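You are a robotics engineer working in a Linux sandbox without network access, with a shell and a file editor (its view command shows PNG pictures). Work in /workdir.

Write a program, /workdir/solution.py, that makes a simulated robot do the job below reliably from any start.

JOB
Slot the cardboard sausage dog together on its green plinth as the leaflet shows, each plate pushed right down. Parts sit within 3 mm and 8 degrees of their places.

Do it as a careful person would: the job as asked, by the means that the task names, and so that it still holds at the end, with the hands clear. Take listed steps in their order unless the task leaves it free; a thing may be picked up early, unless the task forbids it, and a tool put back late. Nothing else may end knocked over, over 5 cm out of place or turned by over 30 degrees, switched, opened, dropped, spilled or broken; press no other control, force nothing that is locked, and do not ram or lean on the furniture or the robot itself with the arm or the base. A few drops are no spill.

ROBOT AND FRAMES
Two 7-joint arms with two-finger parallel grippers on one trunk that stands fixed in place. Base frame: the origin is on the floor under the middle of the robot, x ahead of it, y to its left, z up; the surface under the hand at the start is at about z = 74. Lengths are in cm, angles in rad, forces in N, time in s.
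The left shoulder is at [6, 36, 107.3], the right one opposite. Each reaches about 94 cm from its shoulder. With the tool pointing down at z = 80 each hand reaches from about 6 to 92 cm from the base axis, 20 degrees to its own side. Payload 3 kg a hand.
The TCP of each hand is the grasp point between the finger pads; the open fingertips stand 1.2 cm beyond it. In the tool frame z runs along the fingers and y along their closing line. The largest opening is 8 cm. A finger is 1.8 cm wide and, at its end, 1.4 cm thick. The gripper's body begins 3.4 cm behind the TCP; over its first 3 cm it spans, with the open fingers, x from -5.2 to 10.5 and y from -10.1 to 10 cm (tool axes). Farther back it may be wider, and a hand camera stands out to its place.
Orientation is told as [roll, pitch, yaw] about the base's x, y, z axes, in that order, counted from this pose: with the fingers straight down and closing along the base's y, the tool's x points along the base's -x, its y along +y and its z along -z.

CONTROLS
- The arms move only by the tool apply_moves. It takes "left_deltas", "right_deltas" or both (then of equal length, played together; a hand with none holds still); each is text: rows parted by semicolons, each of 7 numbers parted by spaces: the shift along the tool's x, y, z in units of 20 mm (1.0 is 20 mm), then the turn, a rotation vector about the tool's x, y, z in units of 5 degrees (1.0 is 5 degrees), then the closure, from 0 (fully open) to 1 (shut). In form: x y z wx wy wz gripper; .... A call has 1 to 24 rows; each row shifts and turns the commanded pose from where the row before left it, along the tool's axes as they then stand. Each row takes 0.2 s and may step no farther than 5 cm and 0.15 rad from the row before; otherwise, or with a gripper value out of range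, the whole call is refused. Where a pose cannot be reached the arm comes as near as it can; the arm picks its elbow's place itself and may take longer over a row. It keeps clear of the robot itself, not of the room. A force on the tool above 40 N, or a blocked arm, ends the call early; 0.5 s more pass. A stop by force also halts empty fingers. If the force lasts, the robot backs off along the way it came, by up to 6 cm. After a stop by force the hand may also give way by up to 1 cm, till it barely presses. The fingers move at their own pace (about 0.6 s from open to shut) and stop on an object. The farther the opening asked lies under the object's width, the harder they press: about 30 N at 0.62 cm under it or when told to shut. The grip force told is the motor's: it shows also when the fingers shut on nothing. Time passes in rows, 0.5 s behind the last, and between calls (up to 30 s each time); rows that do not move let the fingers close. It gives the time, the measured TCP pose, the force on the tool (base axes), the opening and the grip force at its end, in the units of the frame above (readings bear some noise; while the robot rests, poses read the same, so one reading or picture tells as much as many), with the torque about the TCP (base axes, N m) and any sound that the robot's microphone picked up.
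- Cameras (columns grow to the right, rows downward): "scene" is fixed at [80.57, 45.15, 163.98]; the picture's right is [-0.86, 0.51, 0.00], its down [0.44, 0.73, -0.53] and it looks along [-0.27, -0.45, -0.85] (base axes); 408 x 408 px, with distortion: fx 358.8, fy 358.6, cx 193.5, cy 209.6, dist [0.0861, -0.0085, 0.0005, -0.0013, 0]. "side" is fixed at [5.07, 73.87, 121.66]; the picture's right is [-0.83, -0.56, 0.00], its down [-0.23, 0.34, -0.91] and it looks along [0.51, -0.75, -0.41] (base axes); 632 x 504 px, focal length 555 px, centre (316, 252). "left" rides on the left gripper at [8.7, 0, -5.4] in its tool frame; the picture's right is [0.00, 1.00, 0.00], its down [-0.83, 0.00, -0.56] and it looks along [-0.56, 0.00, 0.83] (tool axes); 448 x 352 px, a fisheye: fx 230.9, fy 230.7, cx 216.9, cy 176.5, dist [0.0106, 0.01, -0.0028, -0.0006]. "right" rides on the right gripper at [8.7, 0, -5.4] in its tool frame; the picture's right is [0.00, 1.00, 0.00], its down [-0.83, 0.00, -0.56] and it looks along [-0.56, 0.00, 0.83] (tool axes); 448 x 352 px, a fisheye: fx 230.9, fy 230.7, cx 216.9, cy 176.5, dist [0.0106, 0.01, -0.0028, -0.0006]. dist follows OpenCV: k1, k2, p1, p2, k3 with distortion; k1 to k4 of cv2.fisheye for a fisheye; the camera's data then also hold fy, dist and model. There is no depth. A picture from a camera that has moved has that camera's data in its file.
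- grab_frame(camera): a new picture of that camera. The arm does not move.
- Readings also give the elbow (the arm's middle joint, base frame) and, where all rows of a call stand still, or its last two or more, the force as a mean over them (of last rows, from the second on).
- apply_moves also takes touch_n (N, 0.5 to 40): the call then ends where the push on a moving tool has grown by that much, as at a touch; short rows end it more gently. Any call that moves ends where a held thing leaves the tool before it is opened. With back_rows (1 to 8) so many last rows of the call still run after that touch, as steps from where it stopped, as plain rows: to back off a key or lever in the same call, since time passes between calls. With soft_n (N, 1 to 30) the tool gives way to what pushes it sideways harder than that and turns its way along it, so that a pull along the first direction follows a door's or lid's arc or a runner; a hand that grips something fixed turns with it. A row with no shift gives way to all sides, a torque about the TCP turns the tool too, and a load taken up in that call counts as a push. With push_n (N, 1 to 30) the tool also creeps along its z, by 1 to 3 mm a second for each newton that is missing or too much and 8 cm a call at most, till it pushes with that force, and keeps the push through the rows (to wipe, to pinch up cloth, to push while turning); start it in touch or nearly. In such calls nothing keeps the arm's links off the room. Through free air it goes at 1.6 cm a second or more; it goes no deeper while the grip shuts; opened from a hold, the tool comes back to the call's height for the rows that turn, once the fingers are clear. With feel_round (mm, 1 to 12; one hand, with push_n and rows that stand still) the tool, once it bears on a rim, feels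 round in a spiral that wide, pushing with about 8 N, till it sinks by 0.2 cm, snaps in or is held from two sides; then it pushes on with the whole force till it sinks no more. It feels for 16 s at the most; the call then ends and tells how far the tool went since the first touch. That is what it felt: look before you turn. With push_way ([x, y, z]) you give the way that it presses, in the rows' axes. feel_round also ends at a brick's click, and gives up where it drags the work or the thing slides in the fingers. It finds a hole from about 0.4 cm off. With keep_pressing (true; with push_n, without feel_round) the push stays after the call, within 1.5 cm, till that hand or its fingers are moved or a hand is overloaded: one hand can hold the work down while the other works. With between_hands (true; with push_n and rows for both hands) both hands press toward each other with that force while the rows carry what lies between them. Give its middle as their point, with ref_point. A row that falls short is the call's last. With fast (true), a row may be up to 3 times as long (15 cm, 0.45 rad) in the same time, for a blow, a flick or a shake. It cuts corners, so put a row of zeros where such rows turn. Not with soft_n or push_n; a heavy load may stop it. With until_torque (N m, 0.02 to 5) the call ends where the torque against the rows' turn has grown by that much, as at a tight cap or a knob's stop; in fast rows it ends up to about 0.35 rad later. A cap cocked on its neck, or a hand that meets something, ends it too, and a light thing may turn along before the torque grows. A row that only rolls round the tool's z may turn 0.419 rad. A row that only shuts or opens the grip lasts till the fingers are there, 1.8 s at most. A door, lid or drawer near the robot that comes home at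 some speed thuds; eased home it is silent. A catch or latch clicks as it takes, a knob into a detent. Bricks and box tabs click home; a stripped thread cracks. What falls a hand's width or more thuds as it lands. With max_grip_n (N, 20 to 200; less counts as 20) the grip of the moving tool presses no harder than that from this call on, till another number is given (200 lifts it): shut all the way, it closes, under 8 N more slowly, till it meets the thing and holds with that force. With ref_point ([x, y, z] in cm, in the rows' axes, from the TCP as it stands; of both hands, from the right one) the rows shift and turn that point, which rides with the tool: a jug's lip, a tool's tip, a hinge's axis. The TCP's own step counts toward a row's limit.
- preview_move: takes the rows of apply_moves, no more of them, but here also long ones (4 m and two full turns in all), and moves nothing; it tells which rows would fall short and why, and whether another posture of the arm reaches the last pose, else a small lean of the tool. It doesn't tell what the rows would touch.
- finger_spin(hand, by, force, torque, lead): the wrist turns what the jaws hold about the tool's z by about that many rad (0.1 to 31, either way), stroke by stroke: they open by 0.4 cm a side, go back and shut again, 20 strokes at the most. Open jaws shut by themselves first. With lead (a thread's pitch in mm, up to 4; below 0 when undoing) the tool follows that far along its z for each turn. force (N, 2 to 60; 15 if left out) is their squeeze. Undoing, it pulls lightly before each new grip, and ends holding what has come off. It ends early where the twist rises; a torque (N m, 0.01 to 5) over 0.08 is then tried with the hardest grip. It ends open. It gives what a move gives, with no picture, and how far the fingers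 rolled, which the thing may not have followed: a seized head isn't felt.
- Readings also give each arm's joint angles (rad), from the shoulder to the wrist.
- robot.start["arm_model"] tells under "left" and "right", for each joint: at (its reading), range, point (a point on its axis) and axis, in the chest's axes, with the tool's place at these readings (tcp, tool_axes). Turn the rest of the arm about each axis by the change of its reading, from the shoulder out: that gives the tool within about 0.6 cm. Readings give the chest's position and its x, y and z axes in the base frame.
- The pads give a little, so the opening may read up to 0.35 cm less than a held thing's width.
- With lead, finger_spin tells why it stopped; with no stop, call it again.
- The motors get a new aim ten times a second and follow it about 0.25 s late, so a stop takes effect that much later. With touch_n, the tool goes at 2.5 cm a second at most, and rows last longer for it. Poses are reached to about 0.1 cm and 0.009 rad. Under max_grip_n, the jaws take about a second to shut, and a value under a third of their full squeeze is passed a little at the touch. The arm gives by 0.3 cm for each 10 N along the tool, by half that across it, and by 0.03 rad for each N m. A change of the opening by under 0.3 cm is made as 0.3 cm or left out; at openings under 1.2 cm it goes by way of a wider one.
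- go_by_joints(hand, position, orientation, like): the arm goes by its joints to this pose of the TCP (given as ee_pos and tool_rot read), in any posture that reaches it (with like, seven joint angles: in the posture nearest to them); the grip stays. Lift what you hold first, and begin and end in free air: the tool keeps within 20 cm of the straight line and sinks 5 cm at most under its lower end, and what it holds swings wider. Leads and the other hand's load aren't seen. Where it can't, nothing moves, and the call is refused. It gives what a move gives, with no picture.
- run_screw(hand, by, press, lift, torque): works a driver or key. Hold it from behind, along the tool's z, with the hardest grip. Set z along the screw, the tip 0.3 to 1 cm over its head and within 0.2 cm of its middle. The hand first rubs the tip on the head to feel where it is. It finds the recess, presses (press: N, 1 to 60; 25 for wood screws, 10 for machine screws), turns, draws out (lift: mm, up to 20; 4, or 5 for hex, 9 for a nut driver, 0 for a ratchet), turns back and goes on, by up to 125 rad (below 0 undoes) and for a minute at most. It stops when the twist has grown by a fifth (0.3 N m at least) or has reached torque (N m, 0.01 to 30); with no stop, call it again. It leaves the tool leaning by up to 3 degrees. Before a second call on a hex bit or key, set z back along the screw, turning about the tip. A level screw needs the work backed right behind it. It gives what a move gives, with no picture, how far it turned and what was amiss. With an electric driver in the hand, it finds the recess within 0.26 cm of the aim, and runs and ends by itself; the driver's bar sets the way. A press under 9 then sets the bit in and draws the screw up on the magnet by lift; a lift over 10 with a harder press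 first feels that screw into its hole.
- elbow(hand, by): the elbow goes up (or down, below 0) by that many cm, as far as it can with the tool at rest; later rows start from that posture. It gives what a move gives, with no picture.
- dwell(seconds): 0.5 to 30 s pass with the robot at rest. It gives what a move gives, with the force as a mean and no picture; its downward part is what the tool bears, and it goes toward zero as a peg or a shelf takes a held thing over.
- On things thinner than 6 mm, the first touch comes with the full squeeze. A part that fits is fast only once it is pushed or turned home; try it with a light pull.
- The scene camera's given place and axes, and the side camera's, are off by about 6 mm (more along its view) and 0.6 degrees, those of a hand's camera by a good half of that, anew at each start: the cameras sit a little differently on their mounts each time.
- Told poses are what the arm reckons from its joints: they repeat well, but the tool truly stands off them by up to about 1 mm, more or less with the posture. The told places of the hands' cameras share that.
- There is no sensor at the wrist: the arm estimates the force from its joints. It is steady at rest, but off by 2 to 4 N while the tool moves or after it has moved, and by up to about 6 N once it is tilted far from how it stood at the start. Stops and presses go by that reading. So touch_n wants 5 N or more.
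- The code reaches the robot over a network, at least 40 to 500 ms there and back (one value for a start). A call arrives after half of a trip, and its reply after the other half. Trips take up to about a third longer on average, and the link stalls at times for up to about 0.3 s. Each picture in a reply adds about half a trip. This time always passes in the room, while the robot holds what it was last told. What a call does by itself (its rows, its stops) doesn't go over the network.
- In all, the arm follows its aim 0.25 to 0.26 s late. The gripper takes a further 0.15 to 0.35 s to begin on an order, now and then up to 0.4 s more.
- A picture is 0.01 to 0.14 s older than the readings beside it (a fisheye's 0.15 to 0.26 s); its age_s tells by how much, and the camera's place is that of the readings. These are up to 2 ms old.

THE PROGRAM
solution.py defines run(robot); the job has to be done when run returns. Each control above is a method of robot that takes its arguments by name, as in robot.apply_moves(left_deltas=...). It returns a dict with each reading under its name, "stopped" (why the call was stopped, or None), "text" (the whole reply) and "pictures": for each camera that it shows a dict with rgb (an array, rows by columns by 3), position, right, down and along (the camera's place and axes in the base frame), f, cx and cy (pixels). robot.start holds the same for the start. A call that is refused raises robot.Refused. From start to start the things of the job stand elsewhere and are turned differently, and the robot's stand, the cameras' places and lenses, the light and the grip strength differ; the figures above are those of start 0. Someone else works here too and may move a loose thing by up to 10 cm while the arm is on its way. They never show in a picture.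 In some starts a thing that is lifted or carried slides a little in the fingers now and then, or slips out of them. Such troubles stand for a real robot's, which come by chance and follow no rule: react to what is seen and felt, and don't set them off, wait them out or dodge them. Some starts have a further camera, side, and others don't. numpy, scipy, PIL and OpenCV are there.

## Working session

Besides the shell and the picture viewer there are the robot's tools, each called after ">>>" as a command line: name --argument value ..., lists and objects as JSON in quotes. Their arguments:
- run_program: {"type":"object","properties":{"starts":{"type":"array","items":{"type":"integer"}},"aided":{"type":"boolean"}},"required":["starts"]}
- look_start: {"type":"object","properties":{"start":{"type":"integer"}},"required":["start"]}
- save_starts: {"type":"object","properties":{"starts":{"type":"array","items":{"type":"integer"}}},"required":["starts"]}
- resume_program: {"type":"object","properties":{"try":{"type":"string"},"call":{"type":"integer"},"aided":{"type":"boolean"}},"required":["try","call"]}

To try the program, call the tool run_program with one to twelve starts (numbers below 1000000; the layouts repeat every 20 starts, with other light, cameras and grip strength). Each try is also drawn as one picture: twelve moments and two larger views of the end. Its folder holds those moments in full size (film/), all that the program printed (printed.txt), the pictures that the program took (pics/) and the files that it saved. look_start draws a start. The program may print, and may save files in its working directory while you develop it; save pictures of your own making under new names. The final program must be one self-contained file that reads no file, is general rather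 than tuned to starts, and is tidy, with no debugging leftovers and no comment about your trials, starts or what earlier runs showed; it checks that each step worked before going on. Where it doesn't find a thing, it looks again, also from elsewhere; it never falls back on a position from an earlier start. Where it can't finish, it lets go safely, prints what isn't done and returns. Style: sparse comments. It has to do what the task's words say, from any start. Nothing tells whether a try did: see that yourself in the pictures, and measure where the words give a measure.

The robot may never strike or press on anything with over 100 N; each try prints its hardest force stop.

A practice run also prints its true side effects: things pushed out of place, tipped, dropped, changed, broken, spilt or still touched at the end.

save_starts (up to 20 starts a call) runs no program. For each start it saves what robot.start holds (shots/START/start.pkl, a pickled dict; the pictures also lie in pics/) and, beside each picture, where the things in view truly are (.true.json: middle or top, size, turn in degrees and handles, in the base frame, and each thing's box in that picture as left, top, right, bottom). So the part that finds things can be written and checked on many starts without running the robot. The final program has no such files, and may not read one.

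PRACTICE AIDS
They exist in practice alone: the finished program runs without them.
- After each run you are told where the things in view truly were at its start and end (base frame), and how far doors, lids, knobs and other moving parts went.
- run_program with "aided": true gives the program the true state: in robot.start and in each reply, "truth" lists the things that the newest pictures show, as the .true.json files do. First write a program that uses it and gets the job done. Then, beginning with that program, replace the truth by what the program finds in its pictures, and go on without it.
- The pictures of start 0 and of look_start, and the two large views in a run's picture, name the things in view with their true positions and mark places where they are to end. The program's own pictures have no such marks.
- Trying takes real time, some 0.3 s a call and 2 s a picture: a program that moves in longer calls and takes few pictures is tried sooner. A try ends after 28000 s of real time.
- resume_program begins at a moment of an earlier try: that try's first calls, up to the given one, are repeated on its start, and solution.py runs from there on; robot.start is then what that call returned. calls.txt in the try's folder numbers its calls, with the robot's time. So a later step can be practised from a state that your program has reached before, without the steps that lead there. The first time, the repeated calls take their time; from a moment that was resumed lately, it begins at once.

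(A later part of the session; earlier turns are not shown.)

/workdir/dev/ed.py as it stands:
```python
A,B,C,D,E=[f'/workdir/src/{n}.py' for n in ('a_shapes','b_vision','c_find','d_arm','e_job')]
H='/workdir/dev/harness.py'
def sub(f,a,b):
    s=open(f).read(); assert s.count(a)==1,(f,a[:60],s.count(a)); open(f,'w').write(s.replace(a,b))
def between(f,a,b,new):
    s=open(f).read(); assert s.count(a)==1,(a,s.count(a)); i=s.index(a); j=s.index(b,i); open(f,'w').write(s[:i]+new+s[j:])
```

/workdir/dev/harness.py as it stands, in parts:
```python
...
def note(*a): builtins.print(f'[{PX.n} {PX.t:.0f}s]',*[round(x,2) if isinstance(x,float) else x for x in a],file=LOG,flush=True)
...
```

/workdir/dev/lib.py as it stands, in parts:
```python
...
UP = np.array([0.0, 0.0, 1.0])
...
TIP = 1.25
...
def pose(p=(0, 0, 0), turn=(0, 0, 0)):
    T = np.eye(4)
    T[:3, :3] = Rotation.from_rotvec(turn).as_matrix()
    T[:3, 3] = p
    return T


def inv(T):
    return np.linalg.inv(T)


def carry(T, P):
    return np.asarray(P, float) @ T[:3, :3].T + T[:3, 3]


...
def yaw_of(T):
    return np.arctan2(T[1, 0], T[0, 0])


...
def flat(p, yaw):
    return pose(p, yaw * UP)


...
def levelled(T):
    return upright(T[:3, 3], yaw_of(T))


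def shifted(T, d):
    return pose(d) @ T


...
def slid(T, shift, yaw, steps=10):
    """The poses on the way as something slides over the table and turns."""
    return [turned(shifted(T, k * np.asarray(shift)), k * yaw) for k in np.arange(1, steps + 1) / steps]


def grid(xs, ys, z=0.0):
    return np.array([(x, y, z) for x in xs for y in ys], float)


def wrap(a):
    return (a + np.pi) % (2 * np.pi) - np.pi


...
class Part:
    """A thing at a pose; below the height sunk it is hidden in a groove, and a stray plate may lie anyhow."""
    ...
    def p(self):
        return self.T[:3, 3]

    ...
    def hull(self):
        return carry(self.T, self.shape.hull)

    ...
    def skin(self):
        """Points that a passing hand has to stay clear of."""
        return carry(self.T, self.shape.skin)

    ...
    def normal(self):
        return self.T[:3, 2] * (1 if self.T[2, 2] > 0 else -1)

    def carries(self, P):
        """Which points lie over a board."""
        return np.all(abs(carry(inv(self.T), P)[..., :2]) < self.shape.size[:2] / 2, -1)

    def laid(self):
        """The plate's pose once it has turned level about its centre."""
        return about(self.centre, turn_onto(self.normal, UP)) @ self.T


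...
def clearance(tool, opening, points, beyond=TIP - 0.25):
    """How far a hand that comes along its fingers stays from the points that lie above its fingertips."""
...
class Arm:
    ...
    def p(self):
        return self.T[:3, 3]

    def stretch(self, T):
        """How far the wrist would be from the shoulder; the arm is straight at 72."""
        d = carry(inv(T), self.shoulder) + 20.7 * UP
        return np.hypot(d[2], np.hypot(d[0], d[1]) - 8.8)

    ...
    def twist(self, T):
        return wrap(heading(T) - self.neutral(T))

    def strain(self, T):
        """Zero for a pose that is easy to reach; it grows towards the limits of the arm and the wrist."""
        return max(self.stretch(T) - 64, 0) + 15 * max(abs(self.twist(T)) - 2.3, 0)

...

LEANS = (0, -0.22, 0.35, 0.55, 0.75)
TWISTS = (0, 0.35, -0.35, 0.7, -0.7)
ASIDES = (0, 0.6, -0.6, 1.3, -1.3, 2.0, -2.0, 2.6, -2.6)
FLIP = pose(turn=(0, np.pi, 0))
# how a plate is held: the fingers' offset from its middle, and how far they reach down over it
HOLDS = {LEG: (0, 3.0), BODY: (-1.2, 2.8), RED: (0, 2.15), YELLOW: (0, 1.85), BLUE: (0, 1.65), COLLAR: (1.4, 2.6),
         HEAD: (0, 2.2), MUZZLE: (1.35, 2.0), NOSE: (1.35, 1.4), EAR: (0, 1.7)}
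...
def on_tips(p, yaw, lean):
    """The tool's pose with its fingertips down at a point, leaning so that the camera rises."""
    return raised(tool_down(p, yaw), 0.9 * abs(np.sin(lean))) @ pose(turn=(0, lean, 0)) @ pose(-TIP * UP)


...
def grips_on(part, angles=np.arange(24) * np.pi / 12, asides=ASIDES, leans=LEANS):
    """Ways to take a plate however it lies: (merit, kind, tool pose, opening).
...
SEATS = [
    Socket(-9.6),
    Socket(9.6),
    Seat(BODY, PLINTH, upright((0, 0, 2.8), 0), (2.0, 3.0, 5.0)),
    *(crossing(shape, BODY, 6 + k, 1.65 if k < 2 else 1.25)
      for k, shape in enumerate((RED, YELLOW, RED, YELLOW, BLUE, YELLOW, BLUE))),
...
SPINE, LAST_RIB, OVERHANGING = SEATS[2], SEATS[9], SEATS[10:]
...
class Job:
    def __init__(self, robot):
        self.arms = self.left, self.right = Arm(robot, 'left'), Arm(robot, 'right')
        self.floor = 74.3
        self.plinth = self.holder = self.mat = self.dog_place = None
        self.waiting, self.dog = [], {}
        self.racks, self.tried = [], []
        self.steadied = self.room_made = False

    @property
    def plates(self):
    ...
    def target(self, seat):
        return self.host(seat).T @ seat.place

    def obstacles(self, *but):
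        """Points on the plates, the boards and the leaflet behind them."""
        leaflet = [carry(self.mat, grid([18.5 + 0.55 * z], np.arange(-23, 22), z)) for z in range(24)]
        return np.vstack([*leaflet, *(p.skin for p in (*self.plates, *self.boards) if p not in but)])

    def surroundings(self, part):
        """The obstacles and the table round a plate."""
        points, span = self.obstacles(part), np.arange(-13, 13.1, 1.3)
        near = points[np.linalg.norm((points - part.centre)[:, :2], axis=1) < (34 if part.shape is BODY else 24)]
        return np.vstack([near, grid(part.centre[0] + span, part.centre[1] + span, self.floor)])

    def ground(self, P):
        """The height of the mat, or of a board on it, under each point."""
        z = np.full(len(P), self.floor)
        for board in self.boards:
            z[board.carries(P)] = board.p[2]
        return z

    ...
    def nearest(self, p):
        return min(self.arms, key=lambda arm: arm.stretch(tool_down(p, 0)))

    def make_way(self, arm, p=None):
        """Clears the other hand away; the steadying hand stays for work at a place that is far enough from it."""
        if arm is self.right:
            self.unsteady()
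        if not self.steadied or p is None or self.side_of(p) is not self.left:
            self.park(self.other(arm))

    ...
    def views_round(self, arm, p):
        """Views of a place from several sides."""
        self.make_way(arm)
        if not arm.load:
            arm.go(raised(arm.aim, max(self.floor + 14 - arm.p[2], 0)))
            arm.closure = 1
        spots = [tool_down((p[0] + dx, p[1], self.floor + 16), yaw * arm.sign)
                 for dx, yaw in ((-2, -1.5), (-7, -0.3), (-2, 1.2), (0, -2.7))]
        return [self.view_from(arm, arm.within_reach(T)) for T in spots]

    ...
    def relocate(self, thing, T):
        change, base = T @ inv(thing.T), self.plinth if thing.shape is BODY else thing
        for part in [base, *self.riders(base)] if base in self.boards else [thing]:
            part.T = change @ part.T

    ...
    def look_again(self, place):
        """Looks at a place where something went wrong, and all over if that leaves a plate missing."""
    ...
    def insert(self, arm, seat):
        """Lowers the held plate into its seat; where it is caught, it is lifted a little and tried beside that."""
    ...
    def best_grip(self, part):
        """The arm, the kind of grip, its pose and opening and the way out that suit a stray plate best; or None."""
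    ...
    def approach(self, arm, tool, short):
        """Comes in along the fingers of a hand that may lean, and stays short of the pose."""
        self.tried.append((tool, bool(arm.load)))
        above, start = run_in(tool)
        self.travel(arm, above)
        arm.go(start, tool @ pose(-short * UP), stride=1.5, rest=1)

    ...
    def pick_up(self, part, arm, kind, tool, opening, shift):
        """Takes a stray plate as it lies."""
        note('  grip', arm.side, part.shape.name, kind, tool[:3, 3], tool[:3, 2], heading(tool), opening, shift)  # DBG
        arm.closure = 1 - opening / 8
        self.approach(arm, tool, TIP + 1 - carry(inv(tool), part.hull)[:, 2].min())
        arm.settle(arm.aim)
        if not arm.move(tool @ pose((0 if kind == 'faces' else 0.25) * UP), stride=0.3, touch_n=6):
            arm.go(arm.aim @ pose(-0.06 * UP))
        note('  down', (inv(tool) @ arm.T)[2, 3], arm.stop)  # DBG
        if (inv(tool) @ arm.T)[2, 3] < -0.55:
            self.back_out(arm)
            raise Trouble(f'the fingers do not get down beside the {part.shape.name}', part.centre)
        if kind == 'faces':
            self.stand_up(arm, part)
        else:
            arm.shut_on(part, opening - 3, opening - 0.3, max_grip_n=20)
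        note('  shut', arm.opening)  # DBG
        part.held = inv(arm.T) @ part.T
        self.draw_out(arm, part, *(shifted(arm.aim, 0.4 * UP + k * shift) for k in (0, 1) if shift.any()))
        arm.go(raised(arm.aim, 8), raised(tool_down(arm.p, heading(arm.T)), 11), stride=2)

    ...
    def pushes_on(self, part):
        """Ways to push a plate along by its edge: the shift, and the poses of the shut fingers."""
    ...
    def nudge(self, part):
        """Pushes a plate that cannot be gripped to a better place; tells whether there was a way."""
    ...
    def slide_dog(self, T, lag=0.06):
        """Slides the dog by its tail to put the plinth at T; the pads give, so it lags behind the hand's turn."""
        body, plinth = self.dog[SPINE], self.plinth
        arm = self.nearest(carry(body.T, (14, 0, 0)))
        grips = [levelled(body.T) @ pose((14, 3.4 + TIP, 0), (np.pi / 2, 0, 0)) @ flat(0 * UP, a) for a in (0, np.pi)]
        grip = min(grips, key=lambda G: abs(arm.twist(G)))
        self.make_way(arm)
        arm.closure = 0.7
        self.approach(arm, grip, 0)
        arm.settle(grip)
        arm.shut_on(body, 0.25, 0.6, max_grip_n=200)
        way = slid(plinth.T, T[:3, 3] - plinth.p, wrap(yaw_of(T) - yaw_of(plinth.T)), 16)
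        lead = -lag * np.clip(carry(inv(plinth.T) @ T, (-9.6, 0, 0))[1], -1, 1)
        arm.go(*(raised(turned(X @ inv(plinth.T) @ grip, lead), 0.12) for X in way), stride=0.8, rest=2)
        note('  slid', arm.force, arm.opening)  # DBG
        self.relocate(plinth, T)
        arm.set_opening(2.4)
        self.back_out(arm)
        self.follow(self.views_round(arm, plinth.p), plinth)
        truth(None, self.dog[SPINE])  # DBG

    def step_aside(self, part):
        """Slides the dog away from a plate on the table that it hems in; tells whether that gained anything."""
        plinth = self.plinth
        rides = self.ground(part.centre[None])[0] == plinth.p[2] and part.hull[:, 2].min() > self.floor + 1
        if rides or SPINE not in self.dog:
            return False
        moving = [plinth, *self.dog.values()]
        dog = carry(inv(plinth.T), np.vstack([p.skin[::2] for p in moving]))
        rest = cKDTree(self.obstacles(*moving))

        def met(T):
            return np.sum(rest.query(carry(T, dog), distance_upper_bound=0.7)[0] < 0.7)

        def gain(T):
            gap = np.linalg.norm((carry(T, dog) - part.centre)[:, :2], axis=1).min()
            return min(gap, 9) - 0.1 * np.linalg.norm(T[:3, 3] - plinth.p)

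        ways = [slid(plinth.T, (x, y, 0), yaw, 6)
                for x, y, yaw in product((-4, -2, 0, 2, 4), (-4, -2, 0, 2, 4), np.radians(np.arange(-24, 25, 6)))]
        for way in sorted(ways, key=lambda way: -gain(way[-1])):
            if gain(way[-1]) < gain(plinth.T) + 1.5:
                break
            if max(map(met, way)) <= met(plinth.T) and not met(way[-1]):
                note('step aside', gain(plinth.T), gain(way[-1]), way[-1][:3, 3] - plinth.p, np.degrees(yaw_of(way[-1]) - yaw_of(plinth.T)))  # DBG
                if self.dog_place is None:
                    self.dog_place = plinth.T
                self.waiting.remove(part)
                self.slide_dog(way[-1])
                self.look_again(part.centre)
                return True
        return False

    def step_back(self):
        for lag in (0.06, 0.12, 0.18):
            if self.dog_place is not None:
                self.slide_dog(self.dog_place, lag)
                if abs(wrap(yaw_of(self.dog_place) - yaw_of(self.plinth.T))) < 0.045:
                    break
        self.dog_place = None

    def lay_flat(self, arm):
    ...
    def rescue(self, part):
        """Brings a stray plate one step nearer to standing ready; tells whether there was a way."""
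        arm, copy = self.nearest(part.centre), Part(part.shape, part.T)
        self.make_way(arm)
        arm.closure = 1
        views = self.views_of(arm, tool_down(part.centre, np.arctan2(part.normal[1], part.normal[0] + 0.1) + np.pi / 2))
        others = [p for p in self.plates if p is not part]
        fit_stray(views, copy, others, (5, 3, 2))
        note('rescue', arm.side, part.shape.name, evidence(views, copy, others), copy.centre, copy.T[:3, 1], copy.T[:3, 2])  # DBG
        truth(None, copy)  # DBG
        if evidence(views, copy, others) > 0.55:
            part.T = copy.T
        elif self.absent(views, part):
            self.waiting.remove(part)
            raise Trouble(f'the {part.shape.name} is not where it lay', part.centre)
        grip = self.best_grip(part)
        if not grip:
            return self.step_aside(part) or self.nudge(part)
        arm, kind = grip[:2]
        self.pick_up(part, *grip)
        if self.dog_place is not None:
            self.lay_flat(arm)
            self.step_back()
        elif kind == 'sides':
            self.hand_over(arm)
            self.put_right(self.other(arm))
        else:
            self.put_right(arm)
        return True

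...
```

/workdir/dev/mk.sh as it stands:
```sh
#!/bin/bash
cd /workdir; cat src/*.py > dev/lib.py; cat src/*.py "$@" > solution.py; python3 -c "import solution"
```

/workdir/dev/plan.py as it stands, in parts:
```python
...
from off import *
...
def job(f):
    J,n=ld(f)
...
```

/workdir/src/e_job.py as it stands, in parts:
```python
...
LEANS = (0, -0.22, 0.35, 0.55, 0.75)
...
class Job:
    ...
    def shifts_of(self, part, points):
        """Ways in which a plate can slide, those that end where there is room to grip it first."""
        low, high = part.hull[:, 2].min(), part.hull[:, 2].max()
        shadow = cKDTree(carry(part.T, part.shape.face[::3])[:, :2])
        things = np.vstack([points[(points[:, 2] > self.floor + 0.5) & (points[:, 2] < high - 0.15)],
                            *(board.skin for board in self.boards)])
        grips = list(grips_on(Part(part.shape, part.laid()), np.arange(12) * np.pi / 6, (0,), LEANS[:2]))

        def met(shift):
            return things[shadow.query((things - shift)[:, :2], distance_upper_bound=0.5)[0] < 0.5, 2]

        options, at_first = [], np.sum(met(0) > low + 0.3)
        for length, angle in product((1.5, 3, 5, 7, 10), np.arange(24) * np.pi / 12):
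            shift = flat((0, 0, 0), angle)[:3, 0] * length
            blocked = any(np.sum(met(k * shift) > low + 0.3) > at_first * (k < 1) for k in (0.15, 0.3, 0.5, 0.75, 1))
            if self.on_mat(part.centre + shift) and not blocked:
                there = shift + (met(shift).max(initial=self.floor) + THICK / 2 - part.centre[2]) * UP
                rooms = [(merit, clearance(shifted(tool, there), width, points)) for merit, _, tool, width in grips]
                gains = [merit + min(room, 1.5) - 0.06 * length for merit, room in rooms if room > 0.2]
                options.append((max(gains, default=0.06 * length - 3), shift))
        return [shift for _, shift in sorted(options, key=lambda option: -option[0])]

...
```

```bash
cd /workdir; PYTHONPATH=dev python3 - <<'EOF'
from ed import *
sub(E,'''        arm.closure = 1 - opening / 8
        self.approach(arm, tool, TIP + 1''','''        self.make_way(arm)
        arm.closure = 1 - opening / 8
        self.approach(arm, tool, TIP + 1''')
sub(E,"pose((0 if kind == 'faces' else 0.25) * UP)","pose((0 if kind == 'faces' else 0.6) * UP)")
sub(E,'''        if not grip:
            return self.step_aside(part) or self.nudge(part)
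        arm, kind = grip[:2]
        self.pick_up(part, *grip)
''','''        if not grip or self.misses > 1:
            self.misses = 0
            moved = self.step_aside(part) or self.nudge(part)
            if moved or not grip:
                return moved
        arm, kind = grip[:2]
        self.misses += 1
        self.pick_up(part, *grip)
        self.misses = 0
''')
sub(E,'''        self.steadied = self.room_made = False
''','''        self.steadied = self.room_made = False
        self.misses = 0
''')
EOF
dev/mk.sh; cat > dev/cover.py <<'EOF'
import sys; sys.path.insert(0,'/workdir/dev')
from plan import *
lib.note=lambda *a:0
run,seed,N=sys.argv[1],int(sys.argv[2]),int(sys.argv[3])
rng=np.random.default_rng(seed)
cks=sorted(glob.glob(f'runs/{run}/ck_*.pkl'))[:16]
for i in range(N):
    k=int(rng.integers(0,16)); J=job(cks[k]); J.misses=0
    if len(J.dog)>=16: continue
    seat=SEATS[len(J.dog)]; p=next(p for p in J.waiting if p.shape is seat.shape)
    a,b=p.p.copy(),J.target(seat)[:3,3]
    J.waiting.remove(p); pts=np.vstack([q.skin for q in J.plates]); tree=cKDTree(pts)
    for _ in range(300):
        c=a+(b-a)*rng.uniform(0.3,1.1)+rng.normal(0,3,3); c[2]=J.ground(c[None])[0]+0.2
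        T=flat(c,rng.uniform(0,6.28))@pose(-p.shape.centre); q=Part(p.shape,T,stray=True)
        F=carry(T,p.shape.face[::3])
        if J.ground(F).max()<c[2] and tree.query(F)[0].min()>0.35: break
    else: continue
    J.waiting.append(q); t=time.time(); r='NONE'
    g=J.best_grip(q)
    if g: r=f'grip {g[1]} lean {np.arccos(min(1,-g[2][2,2])):.2f}'
    else:
        try: J.step_aside(q)
        except Go: r='step aside'
        else:
            try: J.nudge(q)
            except Go: r='nudge'
    print(k,p.shape.name,'in plinth',carry(inv(J.plinth.T),c),'yaw %.0f'%np.degrees(wrap(yaw_of(T)-yaw_of(J.plinth.T))),r,'%.0fs'%(time.time()-t),flush=True)
EOF
(timeout 200 python3 dev/cover.py 040_start303 1 60 > /tmp/c1.txt 2>&1 &  timeout 200 python3 dev/cover.py 040_start308 2 60 > /tmp/c2.txt 2>&1; wait); cat /tmp/c1.txt /tmp/c2.txt | grep -v "lean 0.00"; cat /tmp/c1.txt /tmp/c2.txt | wc -l
```

```text
7 blue rib in plinth [5.11 2.1  0.21] yaw -116 NONE 28s
8 yellow rib in plinth [4.63 1.38 0.21] yaw 3 NONE 30s
8 yellow rib in plinth [ 3.71 -2.09  0.21] yaw 42 grip edges lean 0.75 2s
14 ear plate in plinth [-17.39   0.64  -1.24] yaw 168 step aside 1s
13 nose plate in plinth [-23.6    0.11   0.17] yaw -173 step aside 1s
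8 yellow rib in plinth [21.85 -5.07  0.25] yaw 138 nudge 8s
6 yellow rib in plinth [ 1.23 -0.94  0.2 ] yaw 167 grip edges lean 0.75 2s
14 ear plate in plinth [5.73 3.99 0.22] yaw 172 NONE 32s
8 yellow rib in plinth [ 4.18 -3.57  0.21] yaw 150 grip edges lean 0.75 1s
5 red rib in plinth [-3.19  1.91  0.19] yaw -99 NONE 26s
7 blue rib in plinth [12.34 -8.52 -1.15] yaw -35 grip edges lean 0.22 1s
15 ear plate in plinth [-5.98  0.45  0.2 ] yaw -124 NONE 36s
4 yellow rib in plinth [ 8.62 -8.26 -1.2 ] yaw 107 grip edges lean 0.22 2s
13 nose plate in plinth [-20.23  -8.65  -1.19] yaw -5 grip edges lean 0.22 1s
4 yellow rib in plinth [-18.2   -2.85  -1.29] yaw -65 step aside 1s
4 yellow rib in plinth [-5.62 -0.92  0.18] yaw -83 nudge 11s
4 yellow rib in plinth [-15.1   -5.89  -1.29] yaw -50 grip edges lean 0.22 1s
8 yellow rib in plinth [ 5.52 -3.23  0.21] yaw -61 grip edges lean 0.55 1s
7 blue rib in plinth [10.75 -8.7  -1.18] yaw 146 grip edges lean 0.22 1s
15 ear plate in plinth [ 2.67 -3.86  0.19] yaw 60 grip edges lean 0.75 1s
3 red rib in plinth [-17.26   1.69  -1.2 ] yaw 10 step aside 1s
11 head plate in plinth [-19.06   6.19  -1.21] yaw 44 step aside 1s
1 leg plate in plinth [11.81 -1.69  0.21] yaw 83 grip edges lean 0.35 1s
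6 yellow rib in plinth [-1.91 -1.12  0.2 ] yaw -11 grip edges lean 0.75 1s
11 head plate in plinth [-17.87  -1.95  -1.3 ] yaw -24 step aside 2s
4 yellow rib in plinth [-17.06   0.07  -1.28] yaw 88 step aside 1s
5 red rib in plinth [ 4.64 -4.01  0.21] yaw 13 grip edges lean 0.55 1s
3 red rib in plinth [11.32 -8.42 -1.19] yaw -7 grip edges lean 0.22 1s
8 yellow rib in plinth [-0.88  2.62  0.2 ] yaw -72 NONE 30s
6 yellow rib in plinth [ 3.22 -2.08  0.2 ] yaw -10 grip edges lean 0.75 2s
13 nose plate in plinth [-31.95  -5.63   0.22] yaw -22 grip edges lean 0.35 1s
13 nose plate in plinth [-20.25  -1.43  -1.16] yaw 152 step aside 1s
7 blue rib in plinth [-1.13  0.71  0.2 ] yaw -19 NONE 30s
10 collar in plinth [-26.61  -0.97   0.14] yaw 1 grip edges lean 0.22 1s
14 ear plate in plinth [-26.39   1.51   0.2 ] yaw 156 grip edges lean 0.22 1s
6 yellow rib in plinth [-0.12 -0.19  0.2 ] yaw -4 nudge 20s
10 collar in plinth [-29.74  -1.9    0.14] yaw 64 grip edges lean 0.22 1s
13 nose plate in plinth [-31.7   -8.79   0.21] yaw 127 grip edges lean 0.35 1s
15 ear plate in plinth [-0.59 -0.25  0.2 ] yaw -94 nudge 25s
6 yellow rib in plinth [-4.73  4.02  0.19] yaw 20 NONE 30s
13 nose plate in plinth [-20.8   -0.33  -1.16] yaw 39 step aside 1s
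4 yellow rib in plinth [-15.82  -0.93  -1.28] yaw 69 step aside 1s
11 head plate in plinth [-26.76   3.55   0.14] yaw 73 grip edges lean 0.22 1s
10 collar in plinth [-25.62   0.17   0.14] yaw 145 grip edges lean 0.22 1s
8 yellow rib in plinth [10.78 -7.72 -1.2 ] yaw -11 grip edges lean 0.22 2s
12 muzzle plate in plinth [-26.34  -3.56   0.09] yaw 160 grip edges lean 0.22 1s
66
```

```bash
cd /workdir; cat > dev/cover2.py <<'EOF'
import sys; sys.path.insert(0,'/workdir/dev')
from plan import *
lib.note=lambda *a:0
run,seed,N=sys.argv[1],int(sys.argv[2]),int(sys.argv[3])
rng=np.random.default_rng(seed)
cks=sorted(glob.glob(f'runs/{run}/ck_*.pkl'))[:16]
for i in range(N):
    k=int(rng.choice([3,4,5,6,7,8,9,5,6,7,8,9,15])); J=job(cks[k]); J.misses=0
    seat=SEATS[len(J.dog)]; p=next(p for p in J.waiting if p.shape is seat.shape)
    J.waiting.remove(p); pts=np.vstack([q.skin for q in J.plates]); tree=cKDTree(pts)
    for _ in range(300):
        c=carry(J.plinth.T,(rng.uniform(-9,9),rng.uniform(-4.2,4.2),0.2))
        T=flat(c,rng.uniform(0,6.28))@pose(-p.shape.centre); q=Part(p.shape,T,stray=True)
        F=carry(T,p.shape.face[::3])
        if tree.query(F)[0].min()>0.35: break
    J.waiting.append(q)
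    own=np.vstack([x.skin for x in (J.plinth,*J.dog.values())]+[grid(c[0]+np.arange(-13,13.1,1.3),c[1]+np.arange(-13,13.1,1.3),J.floor)])
    allp=J.surroundings(q)
    out=[]
    for lean in (0.35,0.55,0.75,0.9,1.0):
        G=[(t,o) for m,kd,t,o in grips_on(q,leans=(lean,)) if clearance(t,o,own)>0.15]
        H=[(t,o) for t,o in G if clearance(t,o,allp)>0.15 and min(a.strain(t) for a in J.arms)<7]
        out.append(f'{len(G):3d}/{len(H):3d}')
    print(f'{k:2d} {p.shape.name:11s}',carry(inv(J.plinth.T),c)[:2],'yaw %4.0f'%np.degrees(wrap(yaw_of(T)-yaw_of(J.plinth.T))),*out,flush=True)
EOF
(timeout 100 python3 dev/cover2.py 040_start303 1 30 > /tmp/c1.txt 2>&1 &  timeout 100 python3 dev/cover2.py 040_start308 2 30 > /tmp/c2.txt 2>&1; wait); cat /tmp/c1.txt /tmp/c2.txt | python3 -c "
import sys,re
L=[l for l in sys.stdin]
print(''.join(sorted(L,key=lambda l:float(re.search(r'\[(.*)\]',l).group(1).split()[1]))))"
```

```text
 4 yellow rib  [-3.66 -4.12] yaw   30   0/  0  16/ 16  28/ 28  34/ 20  36/ 10
 4 yellow rib  [ 1.61 -3.99] yaw  -25   0/  0   8/  8  16/ 16  24/ 10  28/  4
 7 blue rib    [-0.73 -3.68] yaw  -37   0/  0   0/  0  10/ 10  16/ 12  22/  6
 6 yellow rib  [-5.56 -3.51] yaw   40   0/  0   2/  2  16/ 16  16/ 10  20/  4
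15 ear plate   [-7.07 -3.32] yaw  166   0/  0   2/  2  10/ 10  20/ 14  22/  4
 6 yellow rib  [-1.42 -3.31] yaw  -40   0/  0   0/  0   8/  8  14/ 10  16/  2
 6 yellow rib  [-2.38 -3.28] yaw  165   0/  0   2/  2  18/ 18  28/ 16  34/ 14
 8 yellow rib  [ 3.56 -3.12] yaw -133   0/  0   0/  0   4/  4   8/  8   9/  3
 5 red rib     [ 4.55 -2.96] yaw   28   0/  0   6/  6   6/  6   9/  7  10/  2
 9 blue rib    [-1.95 -2.63] yaw -143   0/  0   0/  0   4/  4  10/ 10  12/ 10
 3 red rib     [ 5.17 -2.59] yaw   21   0/  0   6/  6   6/  6  10/  8  12/  4
 4 yellow rib  [-1.67 -2.55] yaw  155   0/  0   4/  4  12/ 12  14/ 14  16/  8
 7 blue rib    [-5.34 -2.  ] yaw    2   0/  0   0/  0   2/  2   3/  3   4/  4
 6 yellow rib  [ 6.04 -1.83] yaw  170   0/  0   0/  0   4/  4   6/  6   6/  2
 9 blue rib    [ 0.88 -1.77] yaw  130   0/  0   0/  0   0/  0   4/  4   6/  6
 8 yellow rib  [-3.89 -1.56] yaw -155   0/  0   0/  0   2/  2   4/  4   5/  3
 9 blue rib    [-2.25 -1.54] yaw  -19   0/  0   0/  0   0/  0   4/  4   6/  6
 3 red rib     [-0.97 -1.53] yaw  110   0/  0   0/  0   0/  0   2/  2   5/  5
 9 blue rib    [ 0.69 -1.43] yaw   16   0/  0   0/  0   2/  2   4/  4   4/  4
 5 red rib     [ 3.47 -1.35] yaw  -79   0/  0   0/  0   0/  0   1/  1   2/  2
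 8 yellow rib  [-5.79 -0.87] yaw   94   0/  0   0/  0   0/  0   0/  0   0/  0
 7 blue rib    [ 2.6  -0.79] yaw  -81   0/  0   0/  0   0/  0   0/  0   2/  2
 7 blue rib    [ 5.26 -0.79] yaw   83   0/  0   0/  0   0/  0   0/  0   0/  0
 9 blue rib    [-3.39 -0.64] yaw   30   0/  0   0/  0   0/  0   0/  0   2/  2
 7 blue rib    [-3.54 -0.39] yaw  140   0/  0   0/  0   0/  0   0/  0   0/  0
 3 red rib     [ 2.97 -0.37] yaw  -56   0/  0   0/  0   0/  0   1/  0   3/  2
 9 blue rib    [-5.67 -0.36] yaw  -27   0/  0   0/  0   0/  0   0/  0   0/  0
 8 yellow rib  [-3.95 -0.12] yaw   85   0/  0   0/  0   0/  0   0/  0   0/  0
 5 red rib     [3.41 0.  ] yaw  121   0/  0   0/  0   0/  0   0/  0   0/  0
 3 red rib     [2.11 0.06] yaw   80   0/  0   0/  0   0/  0   4/  2   5/  2
 7 blue rib    [-2.41  0.2 ] yaw   95   0/  0   0/  0   0/  0   0/  0   2/  0
 7 blue rib    [4.05 0.35] yaw -168   0/  0   0/  0   0/  0   0/  0   0/  0
 5 red rib     [-2.85  0.37] yaw  164   0/  0   0/  0   2/  0   6/  0   8/  0
 9 blue rib    [-1.63  0.42] yaw  102   0/  0   0/  0   0/  0   0/  0   2/  0
 5 red rib     [3.4  0.46] yaw  108   0/  0   0/  0   0/  0   0/  0   0/  0
 9 blue rib    [4.67 0.81] yaw   63   0/  0   0/  0   0/  0   0/  0   0/  0
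 7 blue rib    [-5.74  0.87] yaw  133   0/  0   0/  0   0/  0   0/  0   0/  0
 8 yellow rib  [-3.56  0.95] yaw -165   0/  0   0/  0   0/  0   2/  0   2/  0
 4 yellow rib  [-0.21  1.01] yaw  -86   0/  0   0/  0   0/  0   2/  0   4/  0
15 ear plate   [-4.41  1.01] yaw -128   0/  0   0/  0   0/  0   0/  0   0/  0
15 ear plate   [-6.91  1.04] yaw   12   0/  0   0/  0   0/  0   2/  0   2/  0
 3 red rib     [-1.39  1.12] yaw   81   0/  0   0/  0   0/  0   2/  0   5/  0
 9 blue rib    [-4.05  1.32] yaw  -65   0/  0   0/  0   0/  0   2/  0   4/  0
 7 blue rib    [1.07 1.79] yaw  162   0/  0   0/  0   2/  0   6/  0   8/  0
 6 yellow rib  [-2.15  1.89] yaw  -33   0/  0   0/  0   6/  0  12/  0  14/  0
 8 yellow rib  [6.11 1.9 ] yaw -137   0/  0   0/  0   0/  0   0/  0   3/  0
 6 yellow rib  [1.8  1.92] yaw  160   0/  0   2/  0   4/  0   8/  0  14/  0
 9 blue rib    [-4.58  2.26] yaw  169   0/  0   0/  0   1/  0   5/  0   7/  0
 6 yellow rib  [1.13 2.27] yaw  116   0/  0   0/  0   2/  0   6/  0  10/  0
 9 blue rib    [2.51 2.56] yaw   79   0/  0   0/  0   6/  0  10/  0  12/  0
 9 blue rib    [-0.96  2.56] yaw   29   0/  0   0/  0   4/  0  10/  0  12/  0
 8 yellow rib  [-3.63  2.64] yaw  125   0/  0   0/  0   0/  0   8/  0   8/  0
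 8 yellow rib  [2.05 2.77] yaw  -88   0/  0   0/  0   8/  0  14/  0  16/  0
 8 yellow rib  [5.88 3.24] yaw  -30   0/  0   6/  0   8/  0  12/  0  14/  0
 6 yellow rib  [0.2  3.29] yaw   12   0/  0   4/  0  12/  0  20/  0  26/  0
 9 blue rib    [-0.32  3.32] yaw -115   0/  0   0/  0   8/  0  14/  0  20/  0
 3 red rib     [-0.78  3.34] yaw   33   0/  0   6/  0  12/  0  18/  0  24/  0
 5 red rib     [-3.67  3.59] yaw   15   0/  0  10/  0  27/  0  31/  0  35/  0
 5 red rib     [1.89 3.93] yaw  108   0/  0   5/  0  10/  0  15/  0  21/  0
 5 red rib     [-2.07  3.98] yaw  -54   0/  0   7/  0  19/  0  26/  0  29/  0
```

```bash
cd /workdir; PYTHONPATH=dev python3 - <<'EOF'
from ed import *
sub(E,"LEANS = (0, -0.22, 0.35, 0.55, 0.75)","LEANS = (0, -0.22, 0.35, 0.55, 0.75, 0.92)")
sub(E,'''FLIP = pose(turn=(0, np.pi, 0))
''','''FLIP = pose(turn=(0, np.pi, 0))
TAIL = pose((14, 3.4 + TIP, 0), (np.pi / 2, 0, 0))
''')
between(E,'''        arm = self.nearest(carry(body.T, (14, 0, 0)))''','''        self.make_way(arm)
        arm.closure = 0.7
        self.approach(arm, grip, 0)''','''        grips = [levelled(body.T) @ TAIL @ flat(0 * UP, a) for a in (0, np.pi)]

        def effort(option):
            arm, grip = option
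            return max(arm.stretch(X) + 3 * abs(arm.twist(X)) for X in (grip, T @ inv(plinth.T) @ grip))

        arm, grip = min(product(self.arms, grips), key=effort)
''')
between(E,'''    def step_aside(self, part):''','''    def step_back(self):''','''    def step_aside(self, part):
        """Slides the dog away from a plate that it hems in, or turns it for a hand to lean in to one on the plinth."""
        if SPINE not in self.dog:
            return False
        plinth, before = self.plinth, self.plinth.T
        rides = plinth.carries(part.centre) and part.hull[:, 2].min() > self.floor + 1
        moving = [plinth, *self.dog.values()]
        dog = carry(inv(before), np.vstack([p.skin[::2] for p in moving]))
        points = self.obstacles(*moving, part if rides else None)
        rest, (x, y, _) = cKDTree(points), carry(inv(before), part.centre)
        leaning = on_tips((x, np.copysign(2.5, y), 0), np.copysign(np.pi / 2, -y), 0.8)

        def met(T):
            return np.sum(rest.query(carry(T, dog), distance_upper_bound=0.7)[0] < 0.7)

        def trouble(tool, opening):
            return min(arm.strain(tool) for arm in self.arms) + 9 * (clearance(tool, opening, points) < 0.3)

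        def gain(T):
            gap = np.linalg.norm((carry(T, dog) - part.centre)[:, :2], axis=1).min()
            return (-trouble(T @ leaning, 6) if rides else min(gap, 9)) - 0.1 * np.linalg.norm((T - before)[:3, 3])

        shifts, yaws = (range(-9, 10, 3), range(-75, 76, 15)) if rides else (range(-4, 5, 2), range(-24, 25, 6))
        ways = [slid(before, shift, np.radians(yaw), 8) for shift, yaw in product(grid(shifts, shifts), yaws)]
        for way in sorted(ways, key=lambda way: -gain(way[-1])):
            T = way[-1]
            if gain(T) < gain(before) + 1.5:
                break
            if not met(T) and max(map(met, way)) <= met(before) and trouble(T @ SPINE.place @ TAIL, 2.4) < 5:
                note('step aside', gain(before), gain(T), T[:3, 3] - plinth.p, np.degrees(yaw_of(T) - yaw_of(before)))  # DBG
                if self.dog_place is None:
                    self.dog_place = before
                self.waiting.remove(part)
                self.slide_dog(T)
                if rides:
                    part.T = plinth.T @ inv(before) @ part.T
                    self.waiting.append(part)
                else:
                    self.look_again(part.centre)
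                return True
        return False

''')
EOF
dev/mk.sh; cat > dev/cover3.py <<'EOF'
import sys; sys.path.insert(0,'/workdir/dev')
from plan import *
lib.note=lambda *a:0
seed=int(sys.argv[1]); rng=np.random.default_rng(seed)
runs=[r for r in sorted(glob.glob('runs/040_*')) if len(glob.glob(r+'/ck_*'))>10]
def slide(J,T,lag=0): J.last=(T[:3,3]-J.plinth.p,np.degrees(wrap(yaw_of(T)-yaw_of(J.plinth.T)))); J.relocate(J.plinth,T)
Job.slide_dog=slide; Job.look_again=lambda *a:0
for i in range(200):
    run=runs[(i*2+seed)%len(runs)]; cks=sorted(glob.glob(f'{run}/ck_*.pkl'))
    J=job(cks[int(rng.integers(3,10))]); J.misses=0
    if not 3<=len(J.dog)<=9 or any(p.stray for p in J.waiting) or J.missing or J.left.load or J.right.load: continue
    seat=SEATS[len(J.dog)]; p=next(p for p in J.waiting if p.shape is seat.shape)
    J.waiting.remove(p); pts=np.vstack([q.skin for q in J.plates]); tree=cKDTree(pts)
    for _ in range(300):
        c=carry(J.plinth.T,(rng.uniform(-9,9),rng.uniform(-1,4.2),0.2))
        T=flat(c,rng.uniform(0,6.28))@pose(-p.shape.centre); q=Part(p.shape,T,stray=True)
        if tree.query(carry(T,p.shape.face[::3]))[0].min()>0.35: break
    J.waiting.append(q); t=time.time(); out=[run[-3:],len(J.dog),'x %.0f yaw %.0f'%(J.plinth.p[0],np.degrees(yaw_of(J.plinth.T))),carry(inv(J.plinth.T),c)[:2]]
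    for step in range(3):
        g=J.best_grip(q)
        if g: out.append(f'GRIP {g[0].side} {np.arccos(min(1,-g[2][2,2])):.2f} strain {g[0].strain(g[2]):.1f}'); break
        if J.step_aside(q): out.append(f'turn {J.last[0][:2]} {J.last[1]:.0f}'); continue
        for shift,path in J.pushes_on(q):
            if min(max(a.strain(T) for T in path) for a in J.arms)<7: break
        else: out.append('NONE'); break
        q.T=shifted(q.T,shift); out.append(f'nudge->{carry(inv(J.plinth.T),q.centre)[:2]}')
    print(*out,'%.0fs'%(time.time()-t),flush=True)
EOF
(timeout 240 python3 dev/cover3.py 1 > /tmp/c1.txt 2>&1 &  timeout 240 python3 dev/cover3.py 2 > /tmp/c2.txt 2>&1; wait); cat /tmp/c1.txt /tmp/c2.txt
```

```text
303 6 x 63 yaw -92 [-3.39  1.2 ] NONE 32s
306 6 x 61 yaw -52 [-1.63  1.86] nudge->[-0.73  0.66] nudge->[-1.63  1.86] nudge->[-0.73  0.66] 55s
313 8 x 70 yaw -65 [0.69 0.71] nudge->[-0.17  1.95] NONE 57s
319 5 x 62 yaw -92 [-0.84 -0.3 ] turn [0. 0.] 30 nudge->[-0.13  1.02] nudge->[-0.17  2.52] 29s
303 9 x 63 yaw -92 [-4.28  2.9 ] NONE 34s
306 4 x 61 yaw -52 [-0.27  4.1 ] GRIP left 0.55 strain 0.7 2s
304 7 x 61 yaw -116 [-3.63  3.23] NONE 32s
308 4 x 66 yaw -93 [1.8  2.79] NONE 31s
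311 9 x 64 yaw -99 [-4.05  2.42] NONE 36s
315 3 x 66 yaw -90 [-1.39  2.29] NONE 28s
318 9 x 71 yaw -106 [-1.95 -0.03] turn [-3.  6.] 30 turn [-3.  6.] 60 nudge->[-2.73  1.26] 29s
301 7 x 63 yaw -93 [0.2  3.63] NONE 33s
304 8 x 61 yaw -116 [2.6  1.11] NONE 34s
```

```bash
cd /workdir; cat > /tmp/t.py <<'EOF'
import sys; sys.path.insert(0,'/workdir/dev')
from plan import *
for run in ('303','308'):
    J=job(sorted(glob.glob(f'runs/040_start{run}/ck_*.pkl'))[6]); plinth=J.plinth; before=plinth.T
    moving=[plinth,*J.dog.values()]
    dog=carry(inv(before),np.vstack([p.skin[::2] for p in moving])); points=J.obstacles(*moving); rest=cKDTree(points)
    leaning=on_tips((0,2.5,0),-np.pi/2,0.8)
    print(run,plinth.p,carry(inv(J.mat),plinth.p),carry(inv(J.mat),J.holder.p),(before@leaning)[:3,2],(before@leaning)[:3,0])
    met=lambda T: np.sum(rest.query(carry(T,dog),distance_upper_bound=0.7)[0]<0.7)
    for yaw in (-90,-75,-60,-45,45,60,75,90):
        rows=[]
        for s in grid(range(-9,10,3),range(-12,13,3)):
            way=slid(before,s,np.radians(yaw),8); T=way[-1]
            if met(T): continue
            tail=T@SPINE.place@TAIL
            rows.append((min(a.strain(T@leaning) for a in J.arms),clearance(T@leaning,6,points),max(map(met,way)),min(a.strain(tail) for a in J.arms),clearance(tail,2.4,points),*s[:2]))
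        print(yaw,len(rows)); 
        for r in sorted(rows)[:4]: print('    ',np.array(r))
EOF
python3 /tmp/t.py
```

```text
303 [63.29  5.94 76.07] [ 5.06 -2.96  1.39] [-9.69 -3.03  1.75] [ 0.72 -0.03 -0.7 ] [ 0.7  -0.03  0.72]
-90 0
-75 0
-60 0
-45 5
     [0.   2.46 0.   0.   9.   0.   0.  ]
     [ 0.   2.5  0.   0.   9.   0.  -3. ]
     [1.71 2.37 0.   0.   9.   0.   3.  ]
     [3.92 2.35 0.   0.   9.   0.   6.  ]
45 7
     [ 0.    2.23  0.    1.39  2.19 -3.    6.  ]
     [ 0.    2.49  0.    2.96  2.19 -3.    9.  ]
     [0.   2.49 0.   2.56 0.66 0.   3.  ]
     [ 0.    2.57  0.    0.    0.55  0.   -3.  ]
60 5
     [ 0.    1.71  0.    3.52  2.38 -6.   12.  ]
     [ 0.    2.33  0.    3.17  1.08 -3.    9.  ]
     [ 0.    2.49  0.    3.75  1.15 -3.   12.  ]
     [ 0.    3.3   0.    5.   -0.81  0.   12.  ]
75 2
     [ 0.    2.49  0.    0.6  -0.17 -3.   12.  ]
     [ 0.    3.38  0.    2.18 -1.19  0.   12.  ]
90 2
     [  5.72  -0.88   8.     4.44  -1.22   0.   -12.  ]
     [ 6.43  1.09  5.    5.63 -1.22  0.   -9.  ]
308 [65.65 -3.8  76.02] [ 5.27 -2.9   1.42] [-9.65 -3.03  1.75] [ 0.72 -0.03 -0.7 ] [ 0.7  -0.03  0.72]
-90 0
-75 0
-60 0
-45 5
     [0.   2.45 0.   0.   9.   0.   6.  ]
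     [0.   2.49 0.   0.   9.   0.   3.  ]
     [0.   2.56 0.   0.   9.   0.   0.  ]
     [ 0.    2.61  0.    0.    9.    0.   -3.  ]
45 7
     [ 0.    2.28  0.    0.    2.26 -3.    6.  ]
     [ 0.    2.49  0.    0.24  2.26 -3.    9.  ]
     [0.   2.56 0.   0.73 0.45 0.   3.  ]
     [0.   2.68 0.   0.   0.38 0.   0.  ]
60 5
     [ 0.    1.77  0.    2.31  2.26 -6.   12.  ]
     [ 0.    2.36  0.    3.57  1.01 -3.    9.  ]
     [ 0.    2.49  0.    4.94  1.1  -3.   12.  ]
     [ 0.    3.34  0.    7.6  -0.75  0.   12.  ]
75 2
     [ 0.    2.49  0.    4.26 -0.24 -3.   12.  ]
     [ 0.    3.41  0.    7.   -1.19  0.   12.  ]
90 3
     [  3.26  -0.86   7.     3.49  -1.1    0.   -12.  ]
     [ 4.01  1.17  3.    4.32 -1.11  0.   -9.  ]
     [ 4.74  2.85  6.    5.25 -1.1   0.   -6.  ]
```

```bash
cd /workdir; PYTHONPATH=dev python3 - <<'EOF'
from ed import *
sub(E,"np.copysign(np.pi / 2, -y)","np.copysign(np.pi / 2, y)")
EOF
dev/mk.sh; sed -i 's/0),-np.pi\/2,0.8/0),np.pi\/2,0.8/' /tmp/t.py; python3 /tmp/t.py
```

```text
303 [63.29  5.94 76.07] [ 5.06 -2.96  1.39] [-9.69 -3.03  1.75] [-0.72  0.03 -0.7 ] [-0.7   0.02  0.72]
-90 0
-75 0
-60 0
-45 5
     [ 3.03 -0.21  0.    0.    9.    0.   -3.  ]
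     [ 4.07 -0.17  0.    0.    9.    0.    0.  ]
     [ 5.21 -0.12  0.    0.    9.    0.    3.  ]
     [ 6.46 -0.06  0.    0.    9.    0.    6.  ]
45 7
     [ 0.    1.48  0.    2.96  2.19 -3.    9.  ]
     [ 0.    1.53  0.    1.39  2.19 -3.    6.  ]
     [ 0.53 -0.18  0.    5.5   0.78  0.    9.  ]
     [ 0.88 -0.23  0.    3.99  0.72  0.    6.  ]
60 5
     [ 0.    0.35  0.    5.   -0.81  0.   12.  ]
     [ 0.    1.13  0.    3.75  1.15 -3.   12.  ]
     [ 0.    1.15  0.    3.52  2.38 -6.   12.  ]
     [ 0.    1.47  0.    5.52 -0.81  0.    9.  ]
75 2
     [ 0.    0.35  0.    2.18 -1.19  0.   12.  ]
     [ 0.    0.97  0.    0.6  -0.17 -3.   12.  ]
90 2
     [  4.72   2.82   8.     4.44  -1.22   0.   -12.  ]
     [ 5.44  2.89  5.    5.63 -1.22  0.   -9.  ]
308 [65.65 -3.8  76.02] [ 5.27 -2.9   1.42] [-9.65 -3.03  1.75] [-0.72  0.03 -0.7 ] [-0.7   0.03  0.72]
-90 0
-75 0
-60 0
-45 5
     [ 2.66 -0.24  0.    0.    9.    0.   -3.  ]
     [ 3.3  -0.19  0.    0.    9.    0.    0.  ]
     [ 4.06 -0.14  0.    0.    9.    0.    3.  ]
     [ 4.93 -0.09  0.    0.    9.    0.    6.  ]
45 7
     [ 1.59  1.45  0.    0.24  2.26 -3.    9.  ]
     [ 2.34  1.46  0.    0.    2.26 -3.    6.  ]
     [ 4.46 -0.13  0.    2.97  0.61  0.    9.  ]
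     [ 5.18 -0.2   0.    1.79  0.53  0.    6.  ]
60 5
     [ 0.    0.4   0.    7.6  -0.75  0.   12.  ]
     [ 0.    1.1   0.    4.94  1.1  -3.   12.  ]
     [ 0.    1.14  0.    2.31  2.26 -6.   12.  ]
     [ 0.    2.06  0.    3.57  1.01 -3.    9.  ]
75 2
     [ 0.    0.38  0.    7.   -1.19  0.   12.  ]
     [ 0.    1.01  0.    4.26 -0.24 -3.   12.  ]
90 3
     [  0.8    2.54   7.     3.49  -1.1    0.   -12.  ]
     [ 2.48  2.65  3.    4.32 -1.11  0.   -9.  ]
     [ 4.25  2.75  6.    5.25 -1.1   0.   -6.  ]
```

```bash
cd /workdir; (timeout 240 python3 dev/cover3.py 1 > /tmp/c1.txt 2>&1 &  timeout 240 python3 dev/cover3.py 2 > /tmp/c2.txt 2>&1; wait); cat /tmp/c1.txt /tmp/c2.txt
```

```text
303 6 x 63 yaw -92 [-3.39  1.2 ] turn [ 0. -0.] 45 nudge->[-3.33 -0.3 ] GRIP left 0.92 strain 0.0 18s
306 6 x 61 yaw -52 [-1.63  1.86] turn [-6.  6.] -15 nudge->[ 0.17 -0.54] nudge->[-0.39  0.85] 37s
313 8 x 70 yaw -65 [0.69 0.71] turn [-6.  6.] 15 turn [0. 6.] 30 nudge->[-0.17  1.95] 30s
319 5 x 62 yaw -92 [-0.84 -0.3 ] nudge->[-0.88  1.2 ] turn [-3.  3.] 30 nudge->[ 1.76 -0.22] 28s
303 9 x 63 yaw -92 [-4.28  2.9 ] turn [ 0. -0.] 45 GRIP left 0.75 strain 0.0 4s
306 4 x 61 yaw -52 [-0.27  4.1 ] GRIP left 0.55 strain 0.7 2s
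309 3 x 67 yaw -86 [0.74 0.44] turn [-6.  9.] 15 nudge->[0.07 1.78] nudge->[-0.11 -1.21] 27s
313 8 x 70 yaw -65 [2.22 3.04] turn [-6.  6.] 15 turn [0. 6.] 45 nudge->[3.08 1.81] 22s
317 6 x 60 yaw -90 [1.67 0.35] turn [-3. -3.] -30 nudge->[ 1.68 -1.15] GRIP left 0.75 strain 0.0 19s
319 9 x 62 yaw -92 [0.17 1.66] turn [-3.  3.] 30 nudge->[0.97 0.39] nudge->[-1.68  1.79] 42s
303 3 x 63 yaw -92 [5.75 2.55] turn [0. 0.] -45 GRIP right 0.55 strain 0.2 3s
304 7 x 61 yaw -116 [-3.63  3.23] turn [0. 3.] 60 GRIP left 0.75 strain 0.0 4s
308 4 x 66 yaw -93 [1.8  2.79] turn [-3.  9.] 60 GRIP left 0.55 strain 0.0 4s
311 9 x 64 yaw -99 [-4.05  2.42] turn [-3.  6.] 45 GRIP left 0.75 strain 0.0 4s
315 3 x 66 yaw -90 [-1.39  2.29] turn [-6.  9.] 30 GRIP left 0.75 strain 0.0 4s
318 9 x 71 yaw -106 [-1.95 -0.03] nudge->[-2.73  1.26] turn [-3.  6.] 30 turn [-3.  6.] 60 30s
301 7 x 63 yaw -93 [0.2  3.63] turn [-3.  9.] 45 GRIP left 0.75 strain 0.0 4s
304 8 x 61 yaw -116 [2.6  1.11] turn [ 0. -3.] -15 nudge->[ 2.5  -0.38] nudge->[3.33 0.86] 37s
308 5 x 66 yaw -93 [1.68 3.48] turn [-3.  9.] 60 GRIP left 0.55 strain 0.0 4s
311 6 x 64 yaw -99 [2.05 3.31] turn [-3.  9.] 60 GRIP left 0.55 strain 0.0 4s
315 7 x 66 yaw -90 [3.47 0.76] turn [-3.  9.] 60 nudge->[ 4.97 -1.83] GRIP left 0.92 strain 0.0 19s
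318 3 x 71 yaw -106 [-0.78  3.67] turn [-3.  6.] 30 nudge->[-1.51  2.35] nudge->[-1.09  0.91] 31s
301 4 x 63 yaw -93 [-2.07  4.06] turn [0. 6.] 45 GRIP left 0.55 strain 0.0 4s
304 3 x 61 yaw -116 [-1.67  0.02] GRIP right 0.92 strain 0.0 1s
308 8 x 66 yaw -92 [-5.74  2.14] turn [-3.  6.] 45 nudge->[-8.74  2.02] GRIP left 0.92 strain 0.0 17s
311 3 x 64 yaw -99 [-0.21  2.23] turn [-3.  9.] 60 nudge->[-1.69  1.99] GRIP left 0.55 strain 0.0 17s
315 3 x 66 yaw -90 [2.11 1.63] turn [-6.  9.] 30 GRIP left 0.55 strain 0.0 4s
```

```bash
cd /workdir; PYTHONPATH=dev python3 - <<'EOF'
from ed import *
sub(E,"np.arange(12) * np.pi / 6, (0,), LEANS[:2]))","np.arange(12) * np.pi / 6, (0,), (0, -0.22, 0.85)))")
sub(E,'''                gains = [merit + min(room, 1.5) - 0.06 * length for merit, room in rooms if room > 0.2]
                options.append((max(gains, default=0.06 * length - 3), shift))
''','''                gains = [merit + min(room, 1.5) - 0.06 * length for merit, room in rooms if room > 0.2]
                options.append((max(gains, default=away.query((part.centre + shift)[:2])[0] - 20), shift))
''')
sub(E,'''        grips = list(grips_on(Part(part.shape, part.laid())''','''        away = cKDTree(points[points[:, 2] > self.floor + 3, :2])
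        grips = list(grips_on(Part(part.shape, part.laid())''')
EOF
grep -n "def shifts_of" -A24 src/e_job.py
```

```text
723:    def shifts_of(self, part, points):
724-        """Ways in which a plate can slide, those that end where there is room to grip it first."""
725-        low, high = part.hull[:, 2].min(), part.hull[:, 2].max()
726-        shadow = cKDTree(carry(part.T, part.shape.face[::3])[:, :2])
727-        things = np.vstack([points[(points[:, 2] > self.floor + 0.5) & (points[:, 2] < high - 0.15)],
728-                            *(board.skin for board in self.boards)])
729-        away = cKDTree(points[points[:, 2] > self.floor + 3, :2])
730-        grips = list(grips_on(Part(part.shape, part.laid()), np.arange(12) * np.pi / 6, (0,), (0, -0.22, 0.85)))
731-
732-        def met(shift):
733-            return things[shadow.query((things - shift)[:, :2], distance_upper_bound=0.5)[0] < 0.5, 2]
734-
735-        options, at_first = [], np.sum(met(0) > low + 0.3)
736-        for length, angle in product((1.5, 3, 5, 7, 10), np.arange(24) * np.pi / 12):
737-            shift = flat((0, 0, 0), angle)[:3, 0] * length
738-            blocked = any(np.sum(met(k * shift) > low + 0.3) > at_first * (k < 1) for k in (0.15, 0.3, 0.5, 0.75, 1))
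739-            if self.on_mat(part.centre + shift) and not blocked:
740-                there = shift + (met(shift).max(initial=self.floor) + THICK / 2 - part.centre[2]) * UP
741-                rooms = [(merit, clearance(shifted(tool, there), width, points)) for merit, _, tool, width in grips]
742-                gains = [merit + min(room, 1.5) - 0.06 * length for merit, room in rooms if room > 0.2]
743-                options.append((max(gains, default=away.query((part.centre + shift)[:2])[0] - 20), shift))
744-        return [shift for _, shift in sorted(options, key=lambda option: -option[0])]
745-
746-    def pushes_on(self, part):
747-        """Ways to push a plate along by its edge: the shift, and the poses of the shut fingers."""
```

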